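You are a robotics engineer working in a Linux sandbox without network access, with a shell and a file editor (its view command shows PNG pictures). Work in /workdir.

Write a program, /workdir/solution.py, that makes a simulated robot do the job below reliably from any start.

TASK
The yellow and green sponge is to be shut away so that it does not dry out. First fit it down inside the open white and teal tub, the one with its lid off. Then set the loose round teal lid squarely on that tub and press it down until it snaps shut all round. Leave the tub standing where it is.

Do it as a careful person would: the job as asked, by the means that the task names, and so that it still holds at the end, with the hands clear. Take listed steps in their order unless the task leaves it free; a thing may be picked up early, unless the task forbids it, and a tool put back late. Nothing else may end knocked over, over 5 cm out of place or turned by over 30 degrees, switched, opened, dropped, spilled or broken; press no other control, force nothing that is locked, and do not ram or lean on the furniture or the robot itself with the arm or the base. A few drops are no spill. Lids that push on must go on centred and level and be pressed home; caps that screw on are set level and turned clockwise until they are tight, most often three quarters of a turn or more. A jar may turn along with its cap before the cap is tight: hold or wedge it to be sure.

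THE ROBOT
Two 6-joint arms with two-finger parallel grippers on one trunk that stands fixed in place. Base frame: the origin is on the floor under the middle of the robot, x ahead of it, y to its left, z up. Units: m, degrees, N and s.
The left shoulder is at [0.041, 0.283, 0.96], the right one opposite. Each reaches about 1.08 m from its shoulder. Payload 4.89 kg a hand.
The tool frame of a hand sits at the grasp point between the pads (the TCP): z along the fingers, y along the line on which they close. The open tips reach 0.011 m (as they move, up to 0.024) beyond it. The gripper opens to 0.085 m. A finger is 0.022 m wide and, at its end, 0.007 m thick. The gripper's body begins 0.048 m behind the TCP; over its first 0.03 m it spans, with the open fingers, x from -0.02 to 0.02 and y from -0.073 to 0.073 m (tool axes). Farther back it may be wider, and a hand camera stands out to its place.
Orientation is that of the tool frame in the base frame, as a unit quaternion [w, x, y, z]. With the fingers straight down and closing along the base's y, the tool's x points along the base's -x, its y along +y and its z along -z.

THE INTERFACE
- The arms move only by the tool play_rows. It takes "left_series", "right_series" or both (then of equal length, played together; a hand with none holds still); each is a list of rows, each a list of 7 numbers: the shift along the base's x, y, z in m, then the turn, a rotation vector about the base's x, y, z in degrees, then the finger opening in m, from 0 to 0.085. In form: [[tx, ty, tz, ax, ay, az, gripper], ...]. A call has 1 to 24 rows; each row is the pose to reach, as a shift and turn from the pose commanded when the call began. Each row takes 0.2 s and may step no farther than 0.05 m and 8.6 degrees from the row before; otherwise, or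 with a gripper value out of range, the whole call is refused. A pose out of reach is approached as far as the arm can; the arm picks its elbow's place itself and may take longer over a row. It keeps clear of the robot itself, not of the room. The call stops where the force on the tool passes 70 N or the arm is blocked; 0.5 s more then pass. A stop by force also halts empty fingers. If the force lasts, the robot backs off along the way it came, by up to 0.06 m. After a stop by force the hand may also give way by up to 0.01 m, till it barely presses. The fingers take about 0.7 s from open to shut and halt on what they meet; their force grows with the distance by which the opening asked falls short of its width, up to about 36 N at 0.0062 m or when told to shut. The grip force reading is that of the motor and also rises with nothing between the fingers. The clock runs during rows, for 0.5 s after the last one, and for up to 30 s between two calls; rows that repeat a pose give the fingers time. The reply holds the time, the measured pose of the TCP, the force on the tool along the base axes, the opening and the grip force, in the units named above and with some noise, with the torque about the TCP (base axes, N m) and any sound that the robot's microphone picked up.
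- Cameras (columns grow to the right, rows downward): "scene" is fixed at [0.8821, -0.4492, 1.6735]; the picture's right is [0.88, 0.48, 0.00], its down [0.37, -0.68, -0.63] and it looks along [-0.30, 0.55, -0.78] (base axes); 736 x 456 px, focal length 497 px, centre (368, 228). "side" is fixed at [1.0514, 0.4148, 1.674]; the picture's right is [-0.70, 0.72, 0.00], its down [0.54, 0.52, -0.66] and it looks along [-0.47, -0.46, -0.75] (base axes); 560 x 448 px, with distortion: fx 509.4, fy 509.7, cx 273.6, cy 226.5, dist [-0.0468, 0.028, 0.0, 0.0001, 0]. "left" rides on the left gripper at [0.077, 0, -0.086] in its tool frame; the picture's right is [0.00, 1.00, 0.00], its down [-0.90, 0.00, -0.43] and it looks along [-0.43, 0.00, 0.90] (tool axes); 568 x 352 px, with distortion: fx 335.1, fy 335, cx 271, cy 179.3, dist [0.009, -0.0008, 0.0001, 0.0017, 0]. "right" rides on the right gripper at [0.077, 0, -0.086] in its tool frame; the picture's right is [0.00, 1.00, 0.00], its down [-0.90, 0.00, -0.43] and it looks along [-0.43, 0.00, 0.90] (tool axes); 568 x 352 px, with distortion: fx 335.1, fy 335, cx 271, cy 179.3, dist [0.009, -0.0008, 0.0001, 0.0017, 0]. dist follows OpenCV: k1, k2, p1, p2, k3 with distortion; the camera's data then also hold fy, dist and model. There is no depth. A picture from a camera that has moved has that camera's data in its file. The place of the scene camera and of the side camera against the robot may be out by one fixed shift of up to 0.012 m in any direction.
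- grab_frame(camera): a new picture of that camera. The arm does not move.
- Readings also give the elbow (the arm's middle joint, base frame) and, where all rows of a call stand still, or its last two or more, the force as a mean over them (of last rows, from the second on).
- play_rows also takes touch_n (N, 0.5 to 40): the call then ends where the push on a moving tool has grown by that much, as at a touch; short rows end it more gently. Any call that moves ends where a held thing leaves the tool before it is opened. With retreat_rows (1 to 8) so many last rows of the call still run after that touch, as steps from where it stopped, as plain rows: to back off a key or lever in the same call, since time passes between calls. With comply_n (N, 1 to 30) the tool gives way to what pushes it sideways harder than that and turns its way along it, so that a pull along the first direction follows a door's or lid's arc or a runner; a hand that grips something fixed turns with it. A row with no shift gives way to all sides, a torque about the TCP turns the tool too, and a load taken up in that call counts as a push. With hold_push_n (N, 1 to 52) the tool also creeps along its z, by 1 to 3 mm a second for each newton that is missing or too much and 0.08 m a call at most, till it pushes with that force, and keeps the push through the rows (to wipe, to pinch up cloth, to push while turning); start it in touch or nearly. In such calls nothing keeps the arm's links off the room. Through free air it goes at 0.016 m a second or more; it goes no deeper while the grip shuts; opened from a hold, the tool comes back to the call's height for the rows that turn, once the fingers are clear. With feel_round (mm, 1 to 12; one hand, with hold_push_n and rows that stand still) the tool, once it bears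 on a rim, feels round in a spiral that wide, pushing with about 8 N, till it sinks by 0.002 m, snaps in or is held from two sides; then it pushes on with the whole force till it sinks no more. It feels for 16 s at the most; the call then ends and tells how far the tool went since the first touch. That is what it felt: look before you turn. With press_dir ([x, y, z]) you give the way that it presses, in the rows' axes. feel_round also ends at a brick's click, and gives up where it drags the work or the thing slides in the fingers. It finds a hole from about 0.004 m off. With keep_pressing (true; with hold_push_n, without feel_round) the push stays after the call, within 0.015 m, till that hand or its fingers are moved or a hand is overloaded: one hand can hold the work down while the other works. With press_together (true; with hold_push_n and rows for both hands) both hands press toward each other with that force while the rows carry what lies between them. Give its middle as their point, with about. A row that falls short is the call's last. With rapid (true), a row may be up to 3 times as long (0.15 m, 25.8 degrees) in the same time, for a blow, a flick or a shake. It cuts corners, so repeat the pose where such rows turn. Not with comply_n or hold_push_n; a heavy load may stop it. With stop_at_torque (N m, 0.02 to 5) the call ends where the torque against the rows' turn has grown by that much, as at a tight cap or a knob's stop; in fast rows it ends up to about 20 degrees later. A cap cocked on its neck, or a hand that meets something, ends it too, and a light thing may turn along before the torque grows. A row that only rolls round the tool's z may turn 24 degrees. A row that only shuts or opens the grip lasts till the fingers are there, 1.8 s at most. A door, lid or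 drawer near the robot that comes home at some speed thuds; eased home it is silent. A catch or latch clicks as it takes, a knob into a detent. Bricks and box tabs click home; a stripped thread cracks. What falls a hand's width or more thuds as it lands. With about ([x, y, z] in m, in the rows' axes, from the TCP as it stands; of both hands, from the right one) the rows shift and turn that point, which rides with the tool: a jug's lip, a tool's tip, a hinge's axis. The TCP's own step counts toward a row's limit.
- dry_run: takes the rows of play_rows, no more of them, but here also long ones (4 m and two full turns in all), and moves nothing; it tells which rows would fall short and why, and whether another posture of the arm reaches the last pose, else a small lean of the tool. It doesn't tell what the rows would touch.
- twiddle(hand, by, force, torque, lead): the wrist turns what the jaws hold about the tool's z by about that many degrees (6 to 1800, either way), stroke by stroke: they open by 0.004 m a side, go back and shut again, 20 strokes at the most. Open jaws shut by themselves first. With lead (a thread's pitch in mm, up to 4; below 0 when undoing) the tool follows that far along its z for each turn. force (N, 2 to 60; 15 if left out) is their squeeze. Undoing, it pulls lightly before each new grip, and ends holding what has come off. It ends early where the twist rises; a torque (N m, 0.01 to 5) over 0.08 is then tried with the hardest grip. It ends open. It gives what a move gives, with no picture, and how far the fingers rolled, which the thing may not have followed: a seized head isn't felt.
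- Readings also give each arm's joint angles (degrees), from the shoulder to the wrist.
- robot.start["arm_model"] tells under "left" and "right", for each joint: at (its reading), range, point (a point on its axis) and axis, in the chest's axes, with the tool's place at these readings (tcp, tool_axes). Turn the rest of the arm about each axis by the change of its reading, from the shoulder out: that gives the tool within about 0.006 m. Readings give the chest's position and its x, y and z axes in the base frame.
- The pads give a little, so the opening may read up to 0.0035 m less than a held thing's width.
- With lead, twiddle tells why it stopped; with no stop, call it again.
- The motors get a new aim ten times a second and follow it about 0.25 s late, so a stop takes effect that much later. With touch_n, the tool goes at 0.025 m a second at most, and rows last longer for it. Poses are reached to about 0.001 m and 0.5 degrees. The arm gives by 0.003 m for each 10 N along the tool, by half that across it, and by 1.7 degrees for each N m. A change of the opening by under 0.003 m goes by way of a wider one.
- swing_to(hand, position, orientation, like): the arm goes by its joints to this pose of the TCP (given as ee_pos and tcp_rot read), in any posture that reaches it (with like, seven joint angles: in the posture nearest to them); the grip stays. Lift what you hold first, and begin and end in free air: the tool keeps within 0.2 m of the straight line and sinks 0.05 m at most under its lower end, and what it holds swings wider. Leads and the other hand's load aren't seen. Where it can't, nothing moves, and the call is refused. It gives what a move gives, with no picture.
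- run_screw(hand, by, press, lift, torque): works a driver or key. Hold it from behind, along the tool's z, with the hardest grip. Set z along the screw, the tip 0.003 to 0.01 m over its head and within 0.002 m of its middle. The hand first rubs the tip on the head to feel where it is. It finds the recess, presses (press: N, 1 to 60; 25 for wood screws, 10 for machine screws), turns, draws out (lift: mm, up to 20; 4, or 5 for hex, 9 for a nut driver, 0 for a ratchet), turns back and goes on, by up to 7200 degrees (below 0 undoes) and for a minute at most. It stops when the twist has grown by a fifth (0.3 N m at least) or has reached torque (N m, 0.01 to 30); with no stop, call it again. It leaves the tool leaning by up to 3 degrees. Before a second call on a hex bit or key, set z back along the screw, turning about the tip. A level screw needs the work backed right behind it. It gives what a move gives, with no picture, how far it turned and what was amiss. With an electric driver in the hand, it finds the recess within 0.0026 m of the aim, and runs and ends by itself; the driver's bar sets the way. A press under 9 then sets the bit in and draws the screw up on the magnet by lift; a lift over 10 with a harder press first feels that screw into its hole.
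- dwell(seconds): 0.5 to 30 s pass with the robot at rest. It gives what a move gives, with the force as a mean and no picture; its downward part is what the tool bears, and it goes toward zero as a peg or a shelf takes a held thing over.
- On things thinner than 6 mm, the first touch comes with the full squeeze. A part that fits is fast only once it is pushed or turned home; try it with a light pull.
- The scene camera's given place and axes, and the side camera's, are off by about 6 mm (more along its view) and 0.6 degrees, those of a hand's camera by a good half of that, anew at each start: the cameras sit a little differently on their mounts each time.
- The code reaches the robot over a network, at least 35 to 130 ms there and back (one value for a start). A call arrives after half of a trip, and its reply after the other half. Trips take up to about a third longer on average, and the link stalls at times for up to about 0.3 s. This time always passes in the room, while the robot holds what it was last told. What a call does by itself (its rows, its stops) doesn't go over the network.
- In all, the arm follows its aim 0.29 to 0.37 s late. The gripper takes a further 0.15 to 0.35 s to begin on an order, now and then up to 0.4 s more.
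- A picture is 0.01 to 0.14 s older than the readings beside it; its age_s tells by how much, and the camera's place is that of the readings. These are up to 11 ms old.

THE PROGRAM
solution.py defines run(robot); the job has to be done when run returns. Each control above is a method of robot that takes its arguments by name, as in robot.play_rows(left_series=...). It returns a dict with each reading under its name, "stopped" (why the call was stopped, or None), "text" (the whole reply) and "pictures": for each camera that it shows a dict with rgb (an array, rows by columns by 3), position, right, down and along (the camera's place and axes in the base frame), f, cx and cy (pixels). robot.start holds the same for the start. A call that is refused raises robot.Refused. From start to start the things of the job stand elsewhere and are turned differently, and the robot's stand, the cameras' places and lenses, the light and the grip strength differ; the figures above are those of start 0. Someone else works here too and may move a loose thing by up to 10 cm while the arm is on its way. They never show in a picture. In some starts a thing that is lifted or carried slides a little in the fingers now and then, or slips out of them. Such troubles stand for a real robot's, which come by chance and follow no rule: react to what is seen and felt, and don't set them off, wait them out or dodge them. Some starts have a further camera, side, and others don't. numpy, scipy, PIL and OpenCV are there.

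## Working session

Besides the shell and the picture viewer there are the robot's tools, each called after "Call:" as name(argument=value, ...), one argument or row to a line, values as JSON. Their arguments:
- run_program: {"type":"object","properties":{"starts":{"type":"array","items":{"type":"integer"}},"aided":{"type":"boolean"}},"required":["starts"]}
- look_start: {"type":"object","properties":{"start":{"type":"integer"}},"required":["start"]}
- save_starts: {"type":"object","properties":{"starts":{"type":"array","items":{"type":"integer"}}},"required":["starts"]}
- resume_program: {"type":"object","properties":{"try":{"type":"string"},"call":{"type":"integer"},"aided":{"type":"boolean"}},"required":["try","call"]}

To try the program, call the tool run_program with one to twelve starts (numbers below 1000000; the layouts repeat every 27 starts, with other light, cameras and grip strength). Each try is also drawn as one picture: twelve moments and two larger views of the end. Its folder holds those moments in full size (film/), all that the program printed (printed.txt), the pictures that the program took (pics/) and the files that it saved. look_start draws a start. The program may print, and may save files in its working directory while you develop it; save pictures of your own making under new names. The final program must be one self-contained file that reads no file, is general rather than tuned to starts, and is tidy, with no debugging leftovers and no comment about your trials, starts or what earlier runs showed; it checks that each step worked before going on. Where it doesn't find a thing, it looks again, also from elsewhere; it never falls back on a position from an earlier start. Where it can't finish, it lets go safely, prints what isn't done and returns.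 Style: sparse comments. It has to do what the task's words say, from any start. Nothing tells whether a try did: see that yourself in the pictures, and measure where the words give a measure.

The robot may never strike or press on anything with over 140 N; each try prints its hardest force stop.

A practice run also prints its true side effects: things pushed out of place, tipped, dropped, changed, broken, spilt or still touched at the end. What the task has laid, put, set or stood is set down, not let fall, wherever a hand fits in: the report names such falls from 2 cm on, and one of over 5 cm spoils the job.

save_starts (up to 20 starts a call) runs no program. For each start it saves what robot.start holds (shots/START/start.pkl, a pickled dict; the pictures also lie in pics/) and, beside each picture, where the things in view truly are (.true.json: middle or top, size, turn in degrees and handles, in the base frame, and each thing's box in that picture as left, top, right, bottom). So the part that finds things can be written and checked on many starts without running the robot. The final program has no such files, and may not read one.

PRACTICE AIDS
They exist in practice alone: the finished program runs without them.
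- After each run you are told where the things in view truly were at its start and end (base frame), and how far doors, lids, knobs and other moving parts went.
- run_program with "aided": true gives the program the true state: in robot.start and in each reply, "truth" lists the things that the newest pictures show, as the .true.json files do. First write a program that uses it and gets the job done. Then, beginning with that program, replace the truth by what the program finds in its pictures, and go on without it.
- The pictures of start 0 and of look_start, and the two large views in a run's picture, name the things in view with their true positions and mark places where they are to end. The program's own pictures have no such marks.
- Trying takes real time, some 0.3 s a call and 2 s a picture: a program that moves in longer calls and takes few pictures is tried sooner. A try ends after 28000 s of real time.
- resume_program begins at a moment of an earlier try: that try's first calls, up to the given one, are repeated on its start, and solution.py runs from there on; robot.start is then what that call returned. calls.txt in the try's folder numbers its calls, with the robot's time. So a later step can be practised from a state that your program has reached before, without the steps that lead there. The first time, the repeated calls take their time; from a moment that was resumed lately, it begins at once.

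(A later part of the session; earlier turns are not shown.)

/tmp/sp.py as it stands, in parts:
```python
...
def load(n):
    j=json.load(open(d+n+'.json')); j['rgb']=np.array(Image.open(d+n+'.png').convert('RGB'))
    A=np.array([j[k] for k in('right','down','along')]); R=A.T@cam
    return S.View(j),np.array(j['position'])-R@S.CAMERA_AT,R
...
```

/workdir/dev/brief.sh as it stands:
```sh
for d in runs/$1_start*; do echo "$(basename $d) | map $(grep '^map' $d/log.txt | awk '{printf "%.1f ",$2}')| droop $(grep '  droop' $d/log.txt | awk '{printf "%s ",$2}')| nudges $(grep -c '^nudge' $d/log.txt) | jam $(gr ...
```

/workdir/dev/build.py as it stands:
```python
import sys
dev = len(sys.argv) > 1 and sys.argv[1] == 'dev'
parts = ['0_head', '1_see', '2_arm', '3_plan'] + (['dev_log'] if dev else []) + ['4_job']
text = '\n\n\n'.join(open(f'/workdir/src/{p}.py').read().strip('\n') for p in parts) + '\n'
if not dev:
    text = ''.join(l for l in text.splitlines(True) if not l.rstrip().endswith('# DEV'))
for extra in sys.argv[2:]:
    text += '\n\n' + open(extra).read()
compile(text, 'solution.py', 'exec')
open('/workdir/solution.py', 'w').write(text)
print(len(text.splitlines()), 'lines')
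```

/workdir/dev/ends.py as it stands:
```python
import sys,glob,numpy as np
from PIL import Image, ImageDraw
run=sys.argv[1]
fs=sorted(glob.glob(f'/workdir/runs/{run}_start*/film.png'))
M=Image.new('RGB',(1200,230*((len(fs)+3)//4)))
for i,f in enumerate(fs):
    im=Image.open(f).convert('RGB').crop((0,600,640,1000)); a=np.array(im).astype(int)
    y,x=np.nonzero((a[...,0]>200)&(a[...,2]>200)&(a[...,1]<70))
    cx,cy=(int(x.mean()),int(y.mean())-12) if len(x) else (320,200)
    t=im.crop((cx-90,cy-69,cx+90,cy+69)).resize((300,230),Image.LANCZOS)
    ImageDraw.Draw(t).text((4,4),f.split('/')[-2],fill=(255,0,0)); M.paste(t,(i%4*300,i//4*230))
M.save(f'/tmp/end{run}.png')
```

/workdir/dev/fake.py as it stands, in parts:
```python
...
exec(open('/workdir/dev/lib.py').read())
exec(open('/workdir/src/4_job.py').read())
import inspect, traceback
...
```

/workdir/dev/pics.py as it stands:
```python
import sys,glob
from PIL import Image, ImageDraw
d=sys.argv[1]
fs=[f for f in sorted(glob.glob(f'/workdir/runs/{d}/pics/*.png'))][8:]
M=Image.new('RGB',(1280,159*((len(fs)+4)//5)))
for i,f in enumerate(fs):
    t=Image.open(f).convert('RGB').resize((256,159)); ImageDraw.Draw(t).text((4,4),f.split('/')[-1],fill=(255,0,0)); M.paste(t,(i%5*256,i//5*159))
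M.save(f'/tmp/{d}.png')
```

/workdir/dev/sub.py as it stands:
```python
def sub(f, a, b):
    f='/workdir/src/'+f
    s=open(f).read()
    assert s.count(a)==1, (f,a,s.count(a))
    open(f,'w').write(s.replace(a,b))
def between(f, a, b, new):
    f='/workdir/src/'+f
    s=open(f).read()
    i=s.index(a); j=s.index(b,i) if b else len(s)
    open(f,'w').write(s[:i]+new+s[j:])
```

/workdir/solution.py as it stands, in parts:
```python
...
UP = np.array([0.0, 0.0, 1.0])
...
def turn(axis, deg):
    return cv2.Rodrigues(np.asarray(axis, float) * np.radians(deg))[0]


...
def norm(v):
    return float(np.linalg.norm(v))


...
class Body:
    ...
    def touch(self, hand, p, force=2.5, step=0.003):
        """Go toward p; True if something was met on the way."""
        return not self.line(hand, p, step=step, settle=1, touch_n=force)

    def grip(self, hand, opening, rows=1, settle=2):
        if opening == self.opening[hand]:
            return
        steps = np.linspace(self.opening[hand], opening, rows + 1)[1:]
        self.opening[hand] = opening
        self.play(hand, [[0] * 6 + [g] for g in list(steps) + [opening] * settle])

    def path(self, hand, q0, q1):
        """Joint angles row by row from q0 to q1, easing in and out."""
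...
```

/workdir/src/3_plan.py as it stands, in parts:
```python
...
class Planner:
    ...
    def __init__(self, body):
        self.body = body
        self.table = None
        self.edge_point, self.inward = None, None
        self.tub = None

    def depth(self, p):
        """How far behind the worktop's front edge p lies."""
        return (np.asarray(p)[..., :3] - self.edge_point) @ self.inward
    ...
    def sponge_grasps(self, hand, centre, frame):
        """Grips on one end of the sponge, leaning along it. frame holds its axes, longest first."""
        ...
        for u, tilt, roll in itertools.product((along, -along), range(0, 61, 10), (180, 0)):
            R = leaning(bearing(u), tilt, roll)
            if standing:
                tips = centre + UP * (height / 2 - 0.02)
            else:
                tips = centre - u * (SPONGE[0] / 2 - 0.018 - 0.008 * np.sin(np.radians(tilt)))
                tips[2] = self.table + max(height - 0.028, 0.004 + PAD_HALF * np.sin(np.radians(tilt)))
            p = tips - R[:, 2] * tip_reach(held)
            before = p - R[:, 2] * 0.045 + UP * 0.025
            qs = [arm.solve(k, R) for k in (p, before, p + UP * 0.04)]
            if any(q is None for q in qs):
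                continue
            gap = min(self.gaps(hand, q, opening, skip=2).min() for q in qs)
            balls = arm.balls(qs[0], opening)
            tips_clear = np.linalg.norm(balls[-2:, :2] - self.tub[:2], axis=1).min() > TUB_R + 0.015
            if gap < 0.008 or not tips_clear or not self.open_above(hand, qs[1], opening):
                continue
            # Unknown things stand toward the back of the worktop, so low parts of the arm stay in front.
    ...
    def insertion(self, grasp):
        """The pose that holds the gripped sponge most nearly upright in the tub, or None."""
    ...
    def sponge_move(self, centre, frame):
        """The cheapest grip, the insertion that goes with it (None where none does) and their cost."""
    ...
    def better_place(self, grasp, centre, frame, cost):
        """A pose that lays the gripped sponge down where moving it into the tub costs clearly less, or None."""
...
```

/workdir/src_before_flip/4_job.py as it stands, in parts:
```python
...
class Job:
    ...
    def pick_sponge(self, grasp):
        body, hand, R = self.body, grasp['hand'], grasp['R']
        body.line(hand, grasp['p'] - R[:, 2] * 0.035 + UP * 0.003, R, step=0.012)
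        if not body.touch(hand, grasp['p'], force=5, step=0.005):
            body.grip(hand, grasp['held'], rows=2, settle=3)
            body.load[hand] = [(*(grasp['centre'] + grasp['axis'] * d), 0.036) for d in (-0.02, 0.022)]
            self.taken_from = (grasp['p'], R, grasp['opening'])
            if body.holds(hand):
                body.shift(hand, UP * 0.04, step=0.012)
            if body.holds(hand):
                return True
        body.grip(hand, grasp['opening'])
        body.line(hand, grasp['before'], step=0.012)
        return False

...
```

View /tmp/sh.png

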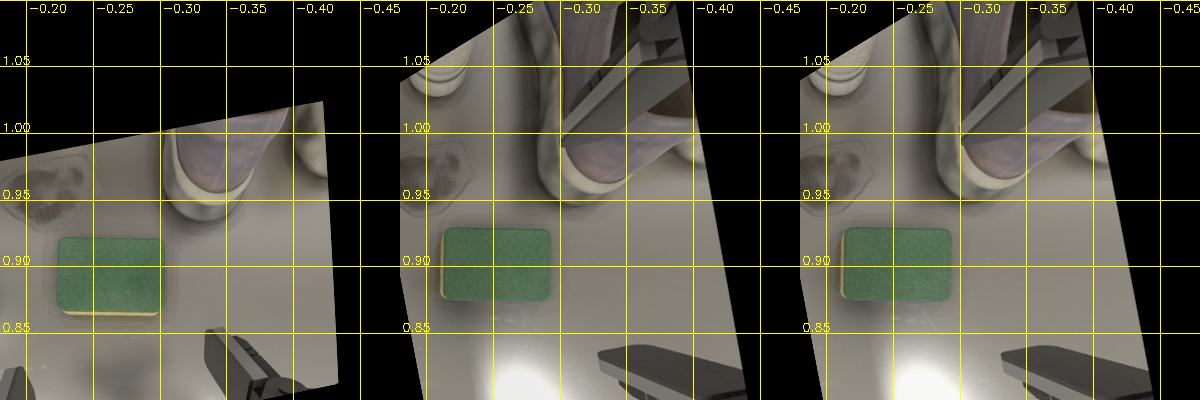

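```bash
cd /workdir && python3 - <<'E'
exec(open('dev/sub.py').read())
sub('3_plan.py','''        self.tub = None

    def depth''','''        self.tub = None
        self.blocked = []

    def depth''')
sub('3_plan.py','''            before = p - R[:, 2] * 0.045 + UP * 0.025
''','''            if any(norm(p - point) < 0.04 and R[:, 2] @ way > 0.8 for point, way in self.blocked):
                continue
            before = p - R[:, 2] * 0.045 + UP * 0.025
''')
sub('4_job.py','''        if not body.touch(hand, grasp['p'], force=5, step=0.005):
            body.grip(hand, grasp['held'], rows=2, settle=3)
''','''        if body.touch(hand, grasp['p'], force=5, step=0.005):
            self.plan.blocked.append((grasp['p'], R[:, 2]))
        else:
            body.grip(hand, grasp['held'], rows=2, settle=3)
''')
E
python3 dev/build.py dev; cat > /tmp/bl.py <<'E'
import pickle,sys,numpy as np
sys.path.insert(0,'/workdir')
import solution as S
S.NOTE=lambda *a:None
class R: start=pickle.load(open('/workdir/shots/20/start.pkl','rb'))
j=S.Job(R); P=j.plan
P.table=0.857; P.edge_point=np.array([0.685,0.2,0.857]); P.inward=np.array([1.,0,0]); P.tub=np.array([0.888,-0.081,0.982])
c=np.array([0.9045,-0.263,0.8725]); f=S.turn(S.UP,89)
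for g in P.sponge_grasps('right',c,f):
    i=P.insertion(g); print('  ',g['p'].round(3),g['R'][:,2].round(2),g['R'][:,0].round(1),round(g['cost'],1),i and round(i['cost'],1))
for k in range(4):
    g,i,cost=P.sponge_move(c,f)
    if g is None: print('none'); break
    pl=P.better_place(g,c,f,cost) if cost>25 else None
    print(g['hand'],g['p'].round(3),g['R'][:,2].round(2),g['R'][:,0].round(1),i and round(i['cost'],1),round(cost,1),pl and pl[0].round(3))
    P.blocked.append((g['p'],g['R'][:,2]))
E
python3 /tmp/bl.py; grep -n "def stow_sponge" -A42 src/4_job.py
```

```text
1542 lines
   [ 0.904 -0.292  0.884] [ 0.  0. -1.] [0. 1. 0.] 5.1 None
   [ 0.904 -0.292  0.884] [ 0.  0. -1.] [-0. -1.  0.] 5.1 None
   [ 0.904 -0.295  0.885] [ 0.    0.17 -0.98] [0.  1.  0.2] 5.0 31.8
   [ 0.904 -0.295  0.885] [ 0.    0.17 -0.98] [-0.  -1.  -0.2] 5.0 32.3
   [ 0.904 -0.297  0.886] [ 0.01  0.34 -0.94] [0.  0.9 0.3] 5.0 25.8
   [ 0.904 -0.297  0.886] [ 0.01  0.34 -0.94] [-0.  -0.9 -0.3] 5.0 26.3
   [ 0.904 -0.299  0.886] [ 0.01  0.5  -0.87] [0.  0.9 0.5] 5.0 19.8
   [ 0.904 -0.299  0.886] [ 0.01  0.5  -0.87] [-0.  -0.9 -0.5] 5.0 20.3
   [ 0.904 -0.301  0.885] [ 0.01  0.64 -0.77] [0.  0.8 0.6] 4.9 15.8
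   [ 0.904 -0.301  0.885] [ 0.01  0.64 -0.77] [-0.  -0.8 -0.6] 5.8 16.3
   [ 0.904 -0.303  0.884] [ 0.01  0.77 -0.64] [0.  0.6 0.8] 5.1 11.8
   [ 0.904 -0.305  0.882] [ 0.02  0.87 -0.5 ] [0.  0.5 0.9] 9.1 8.0
   [ 0.905 -0.234  0.884] [ 0.  0. -1.] [-0. -1.  0.] 5.4 None
   [ 0.905 -0.231  0.885] [-0.   -0.17 -0.98] [-0.  -1.   0.2] 5.4 31.8
right [ 0.904 -0.303  0.884] [ 0.01  0.77 -0.64] [0.  0.6 0.8] 11.8 16.9 None
right [ 0.904 -0.295  0.885] [ 0.    0.17 -0.98] [0.  1.  0.2] 31.8 36.8 [ 0.744 -0.256  0.885]
right [ 0.905 -0.231  0.885] [-0.   -0.17 -0.98] [-0.  -1.   0.2] 31.8 37.2 [ 0.806 -0.27   0.885]
none
191:    def stow_sponge(self):
192-        body, plan, eyes = self.body, self.plan, self.eyes
193-        if self.taken_from and self.sponge_is_in(put_there=False):
194-            return
195-        eyes.find('sponge')
196-        relays = 0
197-        for _ in range(10):
198-            centre, frame = eyes.sponge, eyes.sponge_frame
199-            grasp, insertion, cost = plan.sponge_move(centre, frame)
200-            place = plan.better_place(grasp, centre, frame, cost) if grasp and cost > 25 and relays < 2 else None
201-            NOTE('plan', grasp and (grasp['hand'], cost, slant(-grasp['R'][:, 2])), insertion and slant(-insertion['R'][:, 2]), bool(place))  # DEV
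202-            if not insertion and not place:
203-                eyes.sponge = self.drag(centre)
204-                eyes.find('sponge')
205-                continue
206-            hand, watcher = grasp['hand'], None
207-            if insertion:
208-                way = np.linspace(plan.raised(hand, grasp['q'], 0.14), insertion['qs'][0], 6)
209-                watcher = eyes.watch_tub(OTHER[hand], [*insertion['qs'], grasp['q'], *way])
210-            body.grip(hand, grasp['opening'])
211-            plan.travel(hand, grasp['q'])
212-            eyes.find('sponge', seen_by=hand)
213-            turned = np.abs(frame.T @ eyes.sponge_frame).diagonal().min() < np.cos(np.radians(8))
214-            if norm(eyes.sponge - centre) > 0.006 or turned or norm(body.pose(hand)[0] - grasp['before']) > 0.01:
215-                continue
216-            if self.pick_sponge(grasp):
217-                if place:
218-                    relays += 1
219-                    self.lay_down(hand, *place, grasp['opening'])
220-                    eyes.sponge = place[0] + place[1] @ grasp['centre']
221-                elif self.sponge_is_in(self.insert_sponge(grasp, watcher)):
222-                    return
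223-            eyes.find('sponge')
224-        raise Trouble('the sponge would not go into the tub')
225-
226-    def pick_sponge(self, grasp):
227-        body, hand, R = self.body, grasp['hand'], grasp['R']
228-        body.line(hand, grasp['p'] - R[:, 2] * 0.035 + UP * 0.003, R, step=0.012)
229-        if body.touch(hand, grasp['p'], force=5, step=0.005):
230-            self.plan.blocked.append((grasp['p'], R[:, 2]))
231-        else:
232-            body.grip(hand, grasp['held'], rows=2, settle=3)
233-            body.load[hand] = [(*(grasp['centre'] + grasp['axis'] * d), 0.036) for d in (-0.02, 0.022)]
```

Call:
run_program(
  starts=[132698,2018,5420,54020,270020,540020],
  aided=false,
)

```text
start 132698: the program ran to its end; ended at 314 s after 142 calls; force stops 0; side effects: none; picture: runs/036_start132698/film.png
truly, at the start (base frame, m): sponge middle [0.905, -0.262, 0.874]; stain powder tub middle [0.889, -0.08, 0.921], turned 50.0 degrees
truly, at the end (base frame, m): sponge middle [0.879, -0.085, 0.909]; stain powder tub middle [0.887, -0.084, 0.921], turned 51.0 degrees
truly, parts that move: top drawer slides from 0 (shut) to 440 (open) mm: 0 at the start, 0 to 0 on the way, 0 at the end; second drawer slides from 0 (shut) to 440 (open) mm: 0 at the start, 0 to 0 on the way, 0 at the end; right cupboard door turns from 0 (shut) to 95 (open) degrees: 0 at the start, 0 to 0 on the way, 0 at the end
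The sponge is in the tub and the lid has snapped shut.

start 2018: the program ran to its end; ended at 322 s after 147 calls; force stops 0; side effects: none; picture: runs/036_start2018/film.png
truly, at the start (base frame, m): sponge middle [0.905, -0.262, 0.874]; stain powder tub middle [0.889, -0.08, 0.921], turned 50.0 degrees
truly, at the end (base frame, m): sponge middle [0.877, -0.087, 0.909]; stain powder tub middle [0.887, -0.084, 0.921], turned 52.0 degrees
truly, parts that move: top drawer slides from 0 (shut) to 440 (open) mm: 0 at the start, 0 to 0 on the way, 0 at the end; second drawer slides from 0 (shut) to 440 (open) mm: 0 at the start, 0 to 0 on the way, 0 at the end; right cupboard door turns from 0 (shut) to 95 (open) degrees: 0 at the start, 0 to 0 on the way, 0 at the end
The sponge is in the tub and the lid has snapped shut.

start 5420: the program ran to its end; ended at 248 s after 113 calls; force stops 0; side effects: none; picture: runs/036_start5420/film.png
truly, at the start (base frame, m): sponge middle [0.905, -0.262, 0.874]; stain powder tub middle [0.889, -0.08, 0.921], turned 50.0 degrees
truly, at the end (base frame, m): sponge middle [0.883, -0.091, 0.91]; stain powder tub middle [0.887, -0.083, 0.921], turned 50.0 degrees
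truly, parts that move: top drawer slides from 0 (shut) to 440 (open) mm: 0 at the start, 0 to 0 on the way, 0 at the end; second drawer slides from 0 (shut) to 440 (open) mm: 0 at the start, 0 to 0 on the way, 0 at the end; right cupboard door turns from 0 (shut) to 95 (open) degrees: 0 at the start, 0 to 0 on the way, 0 at the end
The sponge is in the tub and the lid has snapped shut.

start 54020: the program ran to its end; ended at 317 s after 148 calls; force stops 0; side effects: none; picture: runs/036_start54020/film.png
truly, at the start (base frame, m): sponge middle [0.905, -0.262, 0.874]; stain powder tub middle [0.889, -0.08, 0.921], turned 50.0 degrees
truly, at the end (base frame, m): sponge middle [0.878, -0.085, 0.909]; stain powder tub middle [0.889, -0.082, 0.921], turned 51.0 degrees
truly, parts that move: top drawer slides from 0 (shut) to 440 (open) mm: 0 at the start, 0 to 0 on the way, 0 at the end; second drawer slides from 0 (shut) to 440 (open) mm: 0 at the start, 0 to 0 on the way, 0 at the end; right cupboard door turns from 0 (shut) to 95 (open) degrees: 0 at the start, 0 to 0 on the way, 0 at the end
The sponge is in the tub and the lid has snapped shut.

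start 270020: the program ran to its end; ended at 304 s after 144 calls; force stops 0; side effects: none; picture: runs/036_start270020/film.png
truly, at the start (base frame, m): sponge middle [0.905, -0.262, 0.874]; stain powder tub middle [0.889, -0.08, 0.921], turned 50.0 degrees
truly, at the end (base frame, m): sponge middle [0.881, -0.089, 0.909]; stain powder tub middle [0.889, -0.086, 0.921], turned 50.0 degrees
truly, parts that move: top drawer slides from 0 (shut) to 440 (open) mm: 0 at the start, 0 to 0 on the way, 0 at the end; second drawer slides from 0 (shut) to 440 (open) mm: 0 at the start, 0 to 0 on the way, 0 at the end; right cupboard door turns from 0 (shut) to 95 (open) degrees: 0 at the start, 0 to 0 on the way, 0 at the end
The sponge is in the tub and the lid has snapped shut.

start 540020: the program ran to its end; ended at 324 s after 142 calls; force stops 0; side effects: none; picture: runs/036_start540020/film.png
truly, at the start (base frame, m): sponge middle [0.905, -0.262, 0.874]; stain powder tub middle [0.889, -0.08, 0.921], turned 50.0 degrees
truly, at the end (base frame, m): sponge middle [0.873, -0.088, 0.909]; stain powder tub middle [0.884, -0.084, 0.921], turned 53.0 degrees
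truly, parts that move: top drawer slides from 0 (shut) to 440 (open) mm: 0 at the start, 0 to 0 on the way, 0 at the end; second drawer slides from 0 (shut) to 440 (open) mm: 0 at the start, 0 to 0 on the way, 0 at the end; right cupboard door turns from 0 (shut) to 95 (open) degrees: 0 at the start, 0 to 0 on the way, 0 at the end
The sponge is in the tub and the lid has snapped shut.
```

```bash
cd /workdir && for d in runs/036_*; do echo == $d; grep -E "^plan|touch_n': 5\}|trouble" $d/log.txt | cut -c1-170; done; bash dev/brief.sh 036; python3 dev/ends.py 036
```

```text
== runs/036_start132698
plan ('right', np.float64(16.87953706463317), 50.0) 24.99999999999999 False
  #17 36.5 r 9 {'touch_n': 5} [0.9038, -0.3241, 0.9022] F [0.7, 1.2, -0.3] w 0.0854 0.0 ['stopped in row 4 (right hand): TOUCH'] 
plan ('right', np.float64(36.912588209931194), 9.999999999999975) 44.999999999999986 True
  #27 54.7 r 9 {'touch_n': 5} [0.9048, -0.2963, 0.886] F [-0.5, -0.4, 0.4] w 0.0854 0.1  
plan ('right', np.float64(12.02742312409089), 50.0) 24.99999999999999 False
  #45 95.3 r 9 {'touch_n': 5} [0.7357, -0.2559, 0.8837] F [0.4, -0.2, 0.4] w 0.0853 0.0  
  #116 252.3 l 24 {'touch_n': 5} [0.8411, -0.0406, 0.9849] F [-1.0, 1.5, 0.8] w 0.0609 0.7  
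== runs/036_start2018
plan ('right', np.float64(16.86629114358844), 50.0) 25.000000000000004 False
  #17 36.2 r 9 {'touch_n': 5} [0.9044, -0.3241, 0.9056] F [-0.3, 0.0, 0.4] w 0.0851 0.0 ['stopped in row 4 (right hand): TOUCH'] 
plan ('right', np.float64(36.87742007756637), 9.999999999999975) 45.0 True
  #27 54.4 r 9 {'touch_n': 5} [0.905, -0.2953, 0.8837] F [0.5, 0.0, -0.1] w 0.0851 0.2  
plan ('right', np.float64(12.02752181076444), 50.0) 25.000000000000004 False
  #45 95.6 r 9 {'touch_n': 5} [0.7369, -0.2563, 0.8842] F [-0.7, 0.0, -1.2] w 0.0845 0.1  
  #121 259.3 l 23 {'touch_n': 5} [0.8312, -0.0535, 0.9851] F [-0.4, 1.0, 0.8] w 0.0599 0.8  
== runs/036_start270020
plan ('right', np.float64(16.964942990714658), 50.0) 25.000000000000004 False
  #17 35.2 r 9 {'touch_n': 5} [0.9037, -0.3249, 0.9019] F [0.1, -0.5, -0.6] w 0.0853 0.0 ['stopped in row 4 (right hand): TOUCH'] 
plan ('right', np.float64(36.8682348925684), 9.999999999999975) 45.0 True
  #27 52.8 r 9 {'touch_n': 5} [0.905, -0.2959, 0.8835] F [-0.2, -0.2, 0.4] w 0.0853 0.1  
plan ('right', np.float64(12.027043430188238), 50.0) 25.000000000000004 False
  #45 91.8 r 9 {'touch_n': 5} [0.7367, -0.2548, 0.8824] F [-0.2, 0.1, 0.1] w 0.0853 0.1  
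  #118 244.8 l 22 {'touch_n': 5} [0.8351, -0.0532, 0.9839] F [-1.5, 1.2, 0.2] w 0.0615 1.1  
== runs/036_start540020
plan ('right', np.float64(16.893357055277555), 50.0) 25.000000000000004 False
  #17 37.2 r 9 {'touch_n': 5} [0.904, -0.3181, 0.9] F [-0.4, 0.0, 0.2] w 0.0853 0.1 ['stopped in row 5 (right hand): TOUCH'] 
plan ('right', np.float64(36.864086739583165), 9.999999999999975) 45.0 True
  #27 55.9 r 9 {'touch_n': 5} [0.9039, -0.2954, 0.8851] F [0.5, -0.1, 0.4] w 0.0853 0.2  
plan ('right', np.float64(12.027702247567023), 50.0) 25.000000000000004 False
  #45 99.3 r 9 {'touch_n': 5} [0.7344, -0.2533, 0.8854] F [0.3, 0.3, -0.5] w 0.0851 0.1  
  #116 259.6 l 23 {'touch_n': 5} [0.8305, -0.0493, 0.9861] F [-0.4, 1.5, 0.6] w 0.06 0.6  
== runs/036_start54020
plan ('right', np.float64(16.96523462015532), 49.999999999999986) 25.000000000000004 False
  #17 35.5 r 9 {'touch_n': 5} [0.9045, -0.3204, 0.9014] F [-1.0, -0.3, -0.6] w 0.0854 0.0 ['stopped in row 5 (right hand): TOUCH'] 
plan ('right', np.float64(36.955755311412794), 9.999999999999975) 45.0 True
  #27 53.1 r 9 {'touch_n': 5} [0.9053, -0.2951, 0.8874] F [0.0, 0.1, 0.3] w 0.0854 0.1  
plan ('right', np.float64(12.028081478945921), 50.0) 25.000000000000004 False
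  #45 91.9 r 9 {'touch_n': 5} [0.733, -0.2536, 0.8834] F [-0.6, -0.4, 0.3] w 0.0851 0.1  
  #122 255.2 l 23 {'touch_n': 5} [0.8395, -0.0426, 0.987] F [-0.3, 1.0, -0.4] w 0.0605 0.7  
== runs/036_start5420
plan ('right', np.float64(17.01335536302667), 49.999999999999986) 25.000000000000004 False
  #17 37.2 r 9 {'touch_n': 5} [0.9039, -0.301, 0.886] F [0.5, -0.3, -0.2] w 0.0853 0.0  
  #87 186.2 l 24 {'touch_n': 5} [0.8342, -0.0477, 0.9862] F [-1.5, 0.2, -0.7] w 0.0604 0.6  
036_start132698 | map 3.5 | droop 3 3 | nudges 1 | jam 0 | plans 3 pulls 1 | trouble 0 | press 20T0.4 20F0.4 20F0.3 20F0.5 20F0.4  | surveys 1 | unmoved 0.74 
036_start2018 | map 3.5 | droop 3 3 3 3 | nudges 1 | jam 0 | plans 3 pulls 1 | trouble 0 | press 20T0.3 20F0.0 20F-0.1 20F0.1 20F0.1  | surveys 1 | unmoved 0.62 0.61 
036_start270020 | map 3.8 | droop 3 3 | nudges 1 | jam 0 | plans 3 pulls 1 | trouble 0 | press 20T1.9 20F1.8 20F1.8 20F1.9 20F1.7  | surveys 1 | unmoved 0.71 
036_start540020 | map 3.5 | droop 0 0 | nudges 1 | jam 0 | plans 3 pulls 1 | trouble 0 | press 20T-0.0 20F-0.1 20F-0.1 20F-0.4 20F-0.3  | surveys 1 | unmoved 0.64 
036_start54020 | map 4.5 | droop 3 0 | nudges 1 | jam 2 | plans 3 pulls 1 | trouble 0 | press 20T-0.3 20F-0.2 20F-0.4 20F-0.5 20F-0.7  | surveys 1 | unmoved 0.60 
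036_start5420 | map 3.7 | droop 0 0 | nudges 1 | jam 0 | plans 1 pulls 1 | trouble 0 | press 20T-0.7 20F-0.7 20F-0.8 20F-0.6 20F-0.6  | surveys 1 | unmoved 0.62 
```

View /tmp/end036.png

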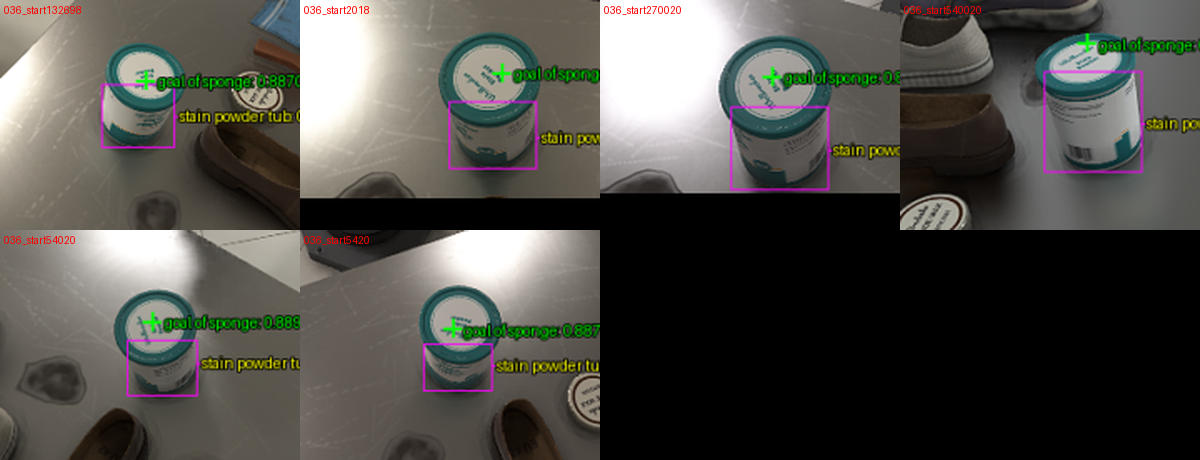

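```bash
cd /workdir && python3 dev/build.py && grep -cE "DEV|NOTE|LOG|truth|open\(|pickle|import os|noside" solution.py; awk 'length>120' solution.py | wc -l; diff dev/final_v1.py solution.py; md5sum solution.py; python3 -c "
import random
random.seed(11)
L=list(range(27)); random.shuffle(L); L+= [20,4,10,11,15,17,21,3,14]
S=[27*random.randrange(200,37000)+l for l in L]
print(S[:12]);print(S[12:24]);print(S[24:])"
```

```text
1491 lines
0
0
622a623
>         self.blocked = []
772a774,775
>             if any(norm(p - point) < 0.04 and R[:, 2] @ way > 0.8 for point, way in self.blocked):
>                 continue
1174c1177,1179
<         if not body.touch(hand, grasp['p'], force=5, step=0.005):
---
>         if body.touch(hand, grasp['p'], force=5, step=0.005):
>             self.plan.blocked.append((grasp['p'], R[:, 2]))
>         else:
d97139a40f42c25928046fcce1310d85  solution.py
[940342, 117162, 110765, 68482, 341967, 433510, 58620, 826327, 582741, 784898, 351022, 923969]
[418828, 525886, 889732, 13547, 155778, 814638, 497588, 725172, 980847, 152620, 454838, 563300]
[411801, 912941, 516848, 58043, 129658, 196381, 713891, 196143, 520145, 689331, 123636, 35276]
```

Call:
run_program(
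  starts=[940342,117162,110765,68482,341967,433510,58620,826327,582741,784898,351022,923969],
  aided=false,
)

```text
start 940342: the program ran to its end; ended at 245 s after 113 calls; force stops 0; side effects: none; picture: runs/037_start940342/film.png
truly, at the start (base frame, m): sponge middle [0.727, -0.149, 0.874]; stain powder tub middle [0.723, 0.055, 0.921], turned 31.0 degrees
truly, at the end (base frame, m): sponge middle [0.716, 0.049, 0.909]; stain powder tub middle [0.722, 0.052, 0.921], turned 29.0 degrees; lid middle [0.722, 0.052, 0.982], turned -115.0 degrees
truly, parts that move: top drawer slides from 0 (shut) to 440 (open) mm: 0 at the start, 0 to 0 on the way, 0 at the end; right cupboard door turns from 0 (shut) to 95 (open) degrees: 0 at the start, 0 to 0 on the way, 0 at the end
The sponge is in the tub and the lid has snapped shut.

start 117162: the program ran to its end; ended at 285 s after 124 calls; force stops 0; side effects: none; picture: runs/037_start117162/film.png
truly, at the start (base frame, m): sponge middle [0.825, -0.27, 0.874]; stain powder tub middle [0.895, 0.02, 0.921], turned -117.0 degrees
truly, at the end (base frame, m): sponge middle [0.887, 0.025, 0.909]; stain powder tub middle [0.893, 0.019, 0.921], turned -119.0 degrees
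truly, parts that move: top drawer slides from 0 (shut) to 440 (open) mm: 0 at the start, 0 to 0 on the way, 0 at the end; right cupboard door turns from 0 (shut) to 95 (open) degrees: 0 at the start, 0 to 0 on the way, 0 at the end
The sponge is in the tub and the lid has snapped shut.

start 110765: the program ran to its end; ended at 296 s after 128 calls; force stops 0; side effects: none; picture: runs/037_start110765/film.png
truly, at the start (base frame, m): sponge middle [0.913, -0.165, 0.874]; stain powder tub middle [0.841, 0.048, 0.921], turned 100.0 degrees
truly, at the end (base frame, m): sponge middle [0.83, 0.053, 0.909]; stain powder tub middle [0.841, 0.05, 0.921], turned 99.0 degrees
truly, parts that move: top drawer slides from 0 (shut) to 440 (open) mm: 0 at the start, 0 to 0 on the way, 0 at the end; right cupboard door turns from 0 (shut) to 95 (open) degrees: 0 at the start, 0 to 0 on the way, 0 at the end
The sponge is in the tub and the lid has snapped shut.

start 68482: the program ran to its end; ended at 247 s after 117 calls; force stops 0; side effects: none; picture: runs/037_start68482/film.png
truly, at the start (base frame, m): sponge middle [0.866, -0.474, 0.874]; stain powder tub middle [0.945, -0.091, 0.921], turned 27.0 degrees
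truly, at the end (base frame, m): sponge middle [0.935, -0.096, 0.909]; stain powder tub middle [0.94, -0.094, 0.921], turned 27.0 degrees
truly, parts that move: top drawer slides from 0 (shut) to 440 (open) mm: 0 at the start, 0 to 0 on the way, 0 at the end; second drawer slides from 0 (shut) to 440 (open) mm: 0 at the start, 0 to 0 on the way, 0 at the end; right cupboard door turns from 0 (shut) to 95 (open) degrees: 0 at the start, 0 to 0 on the way, 0 at the end
The sponge is in the tub and the lid has snapped shut.

start 341967: the program ran to its end; ended at 258 s after 118 calls; force stops 0; side effects: none; picture: runs/037_start341967/film.png
truly, at the start (base frame, m): sponge middle [0.712, -0.135, 0.874]; stain powder tub middle [0.703, 0.108, 0.921], turned -77.0 degrees
truly, at the end (base frame, m): sponge middle [0.693, 0.101, 0.909]; stain powder tub middle [0.702, 0.106, 0.921], turned -78.0 degrees; lid middle [0.702, 0.106, 0.982], turned -117.0 degrees
truly, parts that move: top drawer slides from 0 (shut) to 440 (open) mm: 0 at the start, 0 to 0 on the way, 0 at the end; second drawer slides from 0 (shut) to 440 (open) mm: 0 at the start, 0 to 0 on the way, 0 at the end; right cupboard door turns from 0 (shut) to 95 (open) degrees: 0 at the start, 0 to 0 on the way, 0 at the end
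The sponge is in the tub and the lid has snapped shut.

start 433510: the program ran to its end; ended at 261 s after 115 calls; force stops 0; side effects: none; picture: runs/037_start433510/film.png
truly, at the start (base frame, m): sponge middle [0.769, -0.196, 0.874]; stain powder tub middle [0.827, 0.066, 0.921], turned -78.0 degrees
truly, at the end (base frame, m): sponge middle [0.819, 0.061, 0.909]; stain powder tub middle [0.829, 0.063, 0.921], turned -79.0 degrees
truly, parts that move: top drawer slides from 0 (shut) to 440 (open) mm: 0 at the start, 0 to 0 on the way, 0 at the end; right cupboard door turns from 0 (shut) to 95 (open) degrees: 0 at the start, 0 to 0 on the way, 0 at the end
The sponge is in the tub and the lid has snapped shut.

start 58620: the program ran to its end; ended at 263 s after 115 calls; force stops 0; side effects: none; picture: runs/037_start58620/film.png
truly, at the start (base frame, m): sponge middle [0.821, -0.33, 0.874]; stain powder tub middle [0.894, -0.056, 0.921], turned -81.0 degrees
truly, at the end (base frame, m): sponge middle [0.879, -0.063, 0.909]; stain powder tub middle [0.891, -0.058, 0.921], turned -78.0 degrees
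truly, parts that move: top drawer slides from 0 (shut) to 440 (open) mm: 0 at the start, 0 to 0 on the way, 0 at the end; second drawer slides from 0 (shut) to 440 (open) mm: 0 at the start, 0 to 0 on the way, 0 at the end; right cupboard door turns from 0 (shut) to 95 (open) degrees: 0 at the start, 0 to 0 on the way, 0 at the end
The sponge is in the tub and the lid has snapped shut.

start 826327: the program ran to its end; ended at 262 s after 117 calls; force stops 0; side effects: none; picture: runs/037_start826327/film.png
truly, at the start (base frame, m): sponge middle [0.796, -0.255, 0.874]; stain powder tub middle [0.786, 0.02, 0.921], turned 87.0 degrees
truly, at the end (base frame, m): sponge middle [0.781, 0.009, 0.909]; stain powder tub middle [0.786, 0.018, 0.921], turned 87.0 degrees
truly, parts that move: top drawer slides from 0 (shut) to 440 (open) mm: 0 at the start, 0 to 0 on the way, 0 at the end; right cupboard door turns from 0 (shut) to 95 (open) degrees: 0 at the start, 0 to 0 on the way, 0 at the end
The sponge is in the tub and the lid has snapped shut.

start 582741: the program ran to its end; ended at 263 s after 118 calls; force stops 0; side effects: none; picture: runs/037_start582741/film.png
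truly, at the start (base frame, m): sponge middle [0.868, -0.094, 0.874]; stain powder tub middle [0.735, 0.004, 0.921], turned 56.0 degrees
truly, at the end (base frame, m): sponge middle [0.726, -0.01, 0.909]; stain powder tub middle [0.73, -0.001, 0.921], turned 57.0 degrees
truly, parts that move: top drawer slides from 0 (shut) to 440 (open) mm: 0 at the start, 0 to 0 on the way, 0 at the end; second drawer slides from 0 (shut) to 440 (open) mm: 0 at the start, 0 to 0 on the way, 0 at the end; right cupboard door turns from 0 (shut) to 95 (open) degrees: 0 at the start, 0 to 0 on the way, 0 at the end
The sponge is in the tub and the lid has snapped shut.

start 784898: the program ran to its end; ended at 258 s after 115 calls; force stops 0; side effects: none; picture: runs/037_start784898/film.png
truly, at the start (base frame, m): sponge middle [0.743, -0.255, 0.874]; stain powder tub middle [0.895, -0.036, 0.921], turned 144.0 degrees
truly, at the end (base frame, m): sponge middle [0.886, -0.041, 0.909]; stain powder tub middle [0.895, -0.038, 0.921], turned 146.0 degrees
truly, parts that move: top drawer slides from 0 (shut) to 440 (open) mm: 0 at the start, 0 to 0 on the way, 0 at the end; second drawer slides from 0 (shut) to 440 (open) mm: 0 at the start, 0 to 0 on the way, 0 at the end; right cupboard door turns from 0 (shut) to 95 (open) degrees: 0 at the start, 0 to 0 on the way, 0 at the end
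The sponge is in the tub and the lid has snapped shut.

start 351022: the program ran to its end; ended at 261 s after 117 calls; force stops 0; side effects: none; picture: runs/037_start351022/film.png
truly, at the start (base frame, m): sponge middle [0.918, -0.225, 0.874]; stain powder tub middle [0.879, -0.059, 0.921], turned -55.0 degrees
truly, at the end (base frame, m): sponge middle [0.874, -0.061, 0.909]; stain powder tub middle [0.88, -0.061, 0.921], turned -58.0 degrees
truly, parts that move: top drawer slides from 0 (shut) to 440 (open) mm: 0 at the start, 0 to 0 on the way, 0 at the end; second drawer slides from 0 (shut) to 440 (open) mm: 0 at the start, 0 to 0 on the way, 0 at the end; right cupboard door turns from 0 (shut) to 95 (open) degrees: 0 at the start, 0 to 0 on the way, 0 at the end
The sponge is in the tub and the lid has snapped shut.

start 923969: the program ran to its end; ended at 258 s after 118 calls; force stops 0; side effects: none; picture: runs/037_start923969/film.png
truly, at the start (base frame, m): sponge middle [0.963, -0.112, 0.874]; stain powder tub middle [0.928, 0.112, 0.921], turned -8.0 degrees
truly, at the end (base frame, m): sponge middle [0.934, 0.112, 0.909]; stain powder tub middle [0.927, 0.11, 0.921], turned -7.0 degrees
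truly, parts that move: top drawer slides from 0 (shut) to 440 (open) mm: 0 at the start, 0 to 0 on the way, 0 at the end; right cupboard door turns from 0 (shut) to 95 (open) degrees: 0 at the start, 0 to 0 on the way, 0 at the end
The sponge is in the tub and the lid has snapped shut.
```

Call:
run_program(
  starts=[418828,525886,889732,13547,155778,814638,497588,725172,980847,152620,454838,563300],
  aided=false,
)

```text
start 418828: the program ran to its end; ended at 310 s after 139 calls; force stops 0; side effects: none; picture: runs/038_start418828/film.png
truly, at the start (base frame, m): sponge middle [0.924, -0.208, 0.874]; stain powder tub middle [0.87, -0.04, 0.921], turned 2.0 degrees
truly, at the end (base frame, m): sponge middle [0.858, -0.042, 0.91]; stain powder tub middle [0.868, -0.042, 0.921], turned 2.0 degrees
truly, parts that move: top drawer slides from 0 (shut) to 440 (open) mm: 0 at the start, 0 to 0 on the way, 0 at the end; second drawer slides from 0 (shut) to 440 (open) mm: 0 at the start, 0 to 0 on the way, 0 at the end; right cupboard door turns from 0 (shut) to 95 (open) degrees: 0 at the start, 0 to 0 on the way, 0 at the end
The sponge is in the tub and the lid has snapped shut.

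start 525886: the program ran to its end; ended at 265 s after 117 calls; force stops 0; side effects: none; picture: runs/038_start525886/film.png
truly, at the start (base frame, m): sponge middle [0.909, -0.138, 0.874]; stain powder tub middle [0.776, 0.083, 0.921], turned -43.0 degrees
truly, at the end (base frame, m): sponge middle [0.768, 0.076, 0.909]; stain powder tub middle [0.776, 0.081, 0.921], turned -44.0 degrees; lid middle [0.776, 0.081, 0.982], turned -118.0 degrees
truly, parts that move: top drawer slides from 0 (shut) to 440 (open) mm: 0 at the start, 0 to 0 on the way, 0 at the end; right cupboard door turns from 0 (shut) to 95 (open) degrees: 0 at the start, 0 to 0 on the way, 0 at the end
The sponge is in the tub and the lid has snapped shut.

start 889732: the program ran to its end; ended at 257 s after 118 calls; force stops 0; side effects: none; picture: runs/038_start889732/film.png
truly, at the start (base frame, m): sponge middle [0.896, -0.232, 0.874]; stain powder tub middle [0.863, -0.033, 0.921], turned -112.0 degrees
truly, at the end (base frame, m): sponge middle [0.854, -0.045, 0.909]; stain powder tub middle [0.862, -0.037, 0.921], turned -112.0 degrees
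truly, parts that move: top drawer slides from 0 (shut) to 440 (open) mm: 0 at the start, 0 to 0 on the way, 0 at the end; second drawer slides from 0 (shut) to 440 (open) mm: 0 at the start, 0 to 0 on the way, 0 at the end; right cupboard door turns from 0 (shut) to 95 (open) degrees: 0 at the start, 0 to 0 on the way, 0 at the end
The sponge is in the tub and the lid has snapped shut.

start 13547: the program ran to its end; ended at 408 s after 182 calls; force stops 0; side effects: none; picture: runs/038_start13547/film.png
truly, at the start (base frame, m): sponge middle [0.905, -0.262, 0.874]; stain powder tub middle [0.889, -0.08, 0.921], turned 50.0 degrees
truly, at the end (base frame, m): sponge middle [0.876, -0.083, 0.909]; stain powder tub middle [0.888, -0.082, 0.921], turned 51.0 degrees
truly, parts that move: top drawer slides from 0 (shut) to 440 (open) mm: 0 at the start, 0 to 0 on the way, 0 at the end; second drawer slides from 0 (shut) to 440 (open) mm: 0 at the start, 0 to 0 on the way, 0 at the end; right cupboard door turns from 0 (shut) to 95 (open) degrees: 0 at the start, 0 to 0 on the way, 0 at the end
The sponge is in the tub and the lid has snapped shut.

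start 155778: the program ran to its end; ended at 278 s after 125 calls; force stops 0; side effects: none; picture: runs/038_start155778/film.png
truly, at the start (base frame, m): sponge middle [0.697, -0.12, 0.874]; stain powder tub middle [0.778, 0.031, 0.921], turned 76.0 degrees
truly, at the end (base frame, m): sponge middle [0.773, 0.024, 0.909]; stain powder tub middle [0.78, 0.028, 0.921], turned 74.0 degrees
truly, parts that move: top drawer slides from 0 (shut) to 440 (open) mm: 0 at the start, 0 to 0 on the way, 0 at the end; right cupboard door turns from 0 (shut) to 95 (open) degrees: 0 at the start, 0 to 0 on the way, 0 at the end
The sponge is in the tub and the lid has snapped shut.

start 814638: the program ran to its end; ended at 252 s after 115 calls; force stops 0; side effects: none; picture: runs/038_start814638/film.png
truly, at the start (base frame, m): sponge middle [0.846, -0.383, 0.874]; stain powder tub middle [0.75, 0.03, 0.921], turned 132.0 degrees
truly, at the end (base frame, m): sponge middle [0.74, 0.022, 0.91]; stain powder tub middle [0.75, 0.026, 0.921], turned 133.0 degrees
truly, parts that move: top drawer slides from 0 (shut) to 440 (open) mm: 0 at the start, 0 to 0 on the way, 0 at the end; right cupboard door turns from 0 (shut) to 95 (open) degrees: 0 at the start, 0 to 0 on the way, 0 at the end
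The sponge is in the tub and the lid has snapped shut.

start 497588: the program ran to its end; ended at 279 s after 122 calls; force stops 0; side effects: none; picture: runs/038_start497588/film.png
truly, at the start (base frame, m): sponge middle [0.763, -0.29, 0.874]; stain powder tub middle [0.82, 0.023, 0.921], turned 57.0 degrees
truly, at the end (base frame, m): sponge middle [0.809, 0.012, 0.909]; stain powder tub middle [0.819, 0.017, 0.921], turned 59.0 degrees
truly, parts that move: top drawer slides from 0 (shut) to 440 (open) mm: 0 at the start, 0 to 0 on the way, 0 at the end; right cupboard door turns from 0 (shut) to 95 (open) degrees: 0 at the start, 0 to 0 on the way, 0 at the end
The sponge is in the tub and the lid has snapped shut.

start 725172: the program ran to its end; ended at 267 s after 115 calls; force stops 0; side effects: none; picture: runs/038_start725172/film.png
truly, at the start (base frame, m): sponge middle [0.813, -0.227, 0.874]; stain powder tub middle [0.886, -0.095, 0.921], turned -107.0 degrees
truly, at the end (base frame, m): sponge middle [0.876, -0.103, 0.909]; stain powder tub middle [0.886, -0.098, 0.921], turned -106.0 degrees
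truly, parts that move: top drawer slides from 0 (shut) to 440 (open) mm: 0 at the start, 0 to 0 on the way, 0 at the end; second drawer slides from 0 (shut) to 440 (open) mm: 0 at the start, 0 to 0 on the way, 0 at the end; right cupboard door turns from 0 (shut) to 95 (open) degrees: 0 at the start, 0 to 0 on the way, 0 at the end
The sponge is in the tub and the lid has snapped shut.

start 980847: the program ran to its end; ended at 260 s after 117 calls; force stops 0; side effects: none; picture: runs/038_start980847/film.png
truly, at the start (base frame, m): sponge middle [0.706, -0.201, 0.874]; stain powder tub middle [0.83, 0.093, 0.921], turned 129.0 degrees
truly, at the end (base frame, m): sponge middle [0.828, 0.087, 0.909]; stain powder tub middle [0.831, 0.09, 0.921], turned 128.0 degrees
truly, parts that move: top drawer slides from 0 (shut) to 440 (open) mm: 0 at the start, 0 to 0 on the way, 0 at the end; right cupboard door turns from 0 (shut) to 95 (open) degrees: 0 at the start, 0 to 0 on the way, 0 at the end
The sponge is in the tub and the lid has snapped shut.

start 152620: the program ran to its end; ended at 266 s after 115 calls; force stops 0; side effects: none; picture: runs/038_start152620/film.png
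truly, at the start (base frame, m): sponge middle [0.839, -0.155, 0.874]; stain powder tub middle [0.847, 0.066, 0.921], turned 69.0 degrees
truly, at the end (base frame, m): sponge middle [0.838, 0.064, 0.909]; stain powder tub middle [0.848, 0.065, 0.921], turned 68.0 degrees
truly, parts that move: top drawer slides from 0 (shut) to 440 (open) mm: 0 at the start, 0 to 0 on the way, 0 at the end; right cupboard door turns from 0 (shut) to 95 (open) degrees: 0 at the start, 0 to 0 on the way, 0 at the end
The sponge is in the tub and the lid has snapped shut.

start 454838: the program ran to its end; ended at 259 s after 114 calls; force stops 0; side effects: none; picture: runs/038_start454838/film.png
truly, at the start (base frame, m): sponge middle [0.731, -0.208, 0.874]; stain powder tub middle [0.87, 0.009, 0.921], turned -143.0 degrees
truly, at the end (base frame, m): sponge middle [0.867, 0.002, 0.909]; stain powder tub middle [0.872, 0.006, 0.921], turned -142.0 degrees
truly, parts that move: top drawer slides from 0 (shut) to 440 (open) mm: 0 at the start, 0 to 0 on the way, 0 at the end; second drawer slides from 0 (shut) to 440 (open) mm: 0 at the start, 0 to 0 on the way, 0 at the end; right cupboard door turns from 0 (shut) to 95 (open) degrees: 0 at the start, 0 to 0 on the way, 0 at the end
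The sponge is in the tub and the lid has snapped shut.

start 563300: the program ran to its end; ended at 248 s after 111 calls; force stops 0; side effects: none; picture: runs/038_start563300/film.png
truly, at the start (base frame, m): sponge middle [0.832, -0.41, 0.874]; stain powder tub middle [0.781, -0.026, 0.921], turned -104.0 degrees
truly, at the end (base frame, m): sponge middle [0.766, -0.034, 0.909]; stain powder tub middle [0.776, -0.03, 0.921], turned -104.0 degrees
truly, parts that move: top drawer slides from 0 (shut) to 440 (open) mm: 0 at the start, 0 to 0 on the way, 0 at the end; second drawer slides from 0 (shut) to 440 (open) mm: 0 at the start, 0 to 0 on the way, 0 at the end; right cupboard door turns from 0 (shut) to 95 (open) degrees: 0 at the start, 0 to 0 on the way, 0 at the end
The sponge is in the tub and the lid has snapped shut.
```

```bash
cd /workdir && python3 dev/held.py 037; python3 dev/held.py 038; python3 dev/ends.py 037; python3 dev/ends.py 038; python3 dev/pics.py 038_start13547; python3 - <<'E'
from PIL import Image
a,b=Image.open('/tmp/end037.png'),Image.open('/tmp/end038.png')
M=Image.new('RGB',(1200,1380)); M.paste(a,(0,0)); M.paste(b,(0,690)); M.save('/tmp/end3738.png')
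E
md5sum solution.py
```

```text
037_start110765 pictures 24 droops [24, 24]
037_start117162 pictures 24 droops [24, 21]
037_start341967 pictures 24 droops [21, 21]
037_start351022 pictures 24 droops [24, 24]
037_start433510 pictures 24 droops [6, 6]
037_start582741 pictures 24 droops [0, 0]
037_start58620 pictures 24 droops [3, 3]
037_start68482 pictures 25 droops [9, 9]
037_start784898 pictures 24 droops [3, 3]
037_start826327 pictures 24 droops [3, 3]
037_start923969 pictures 24 droops [3, 3]
037_start940342 pictures 24 droops [9, 9]
038_start13547 pictures 33 droops [24, 9, 9]
038_start152620 pictures 24 droops [6, 6]
038_start155778 pictures 25 droops [21, 18]
038_start418828 pictures 26 droops [6, 6]
038_start454838 pictures 24 droops [3, 3]
038_start497588 pictures 24 droops [0, 0]
038_start525886 pictures 24 droops [3, 3]
038_start563300 pictures 24 droops [0, 3]
038_start725172 pictures 24 droops [21, 15]
038_start814638 pictures 24 droops [0, 0]
038_start889732 pictures 24 droops [24, 18]
038_start980847 pictures 24 droops [3, 3]
d97139a40f42c25928046fcce1310d85  solution.py
```

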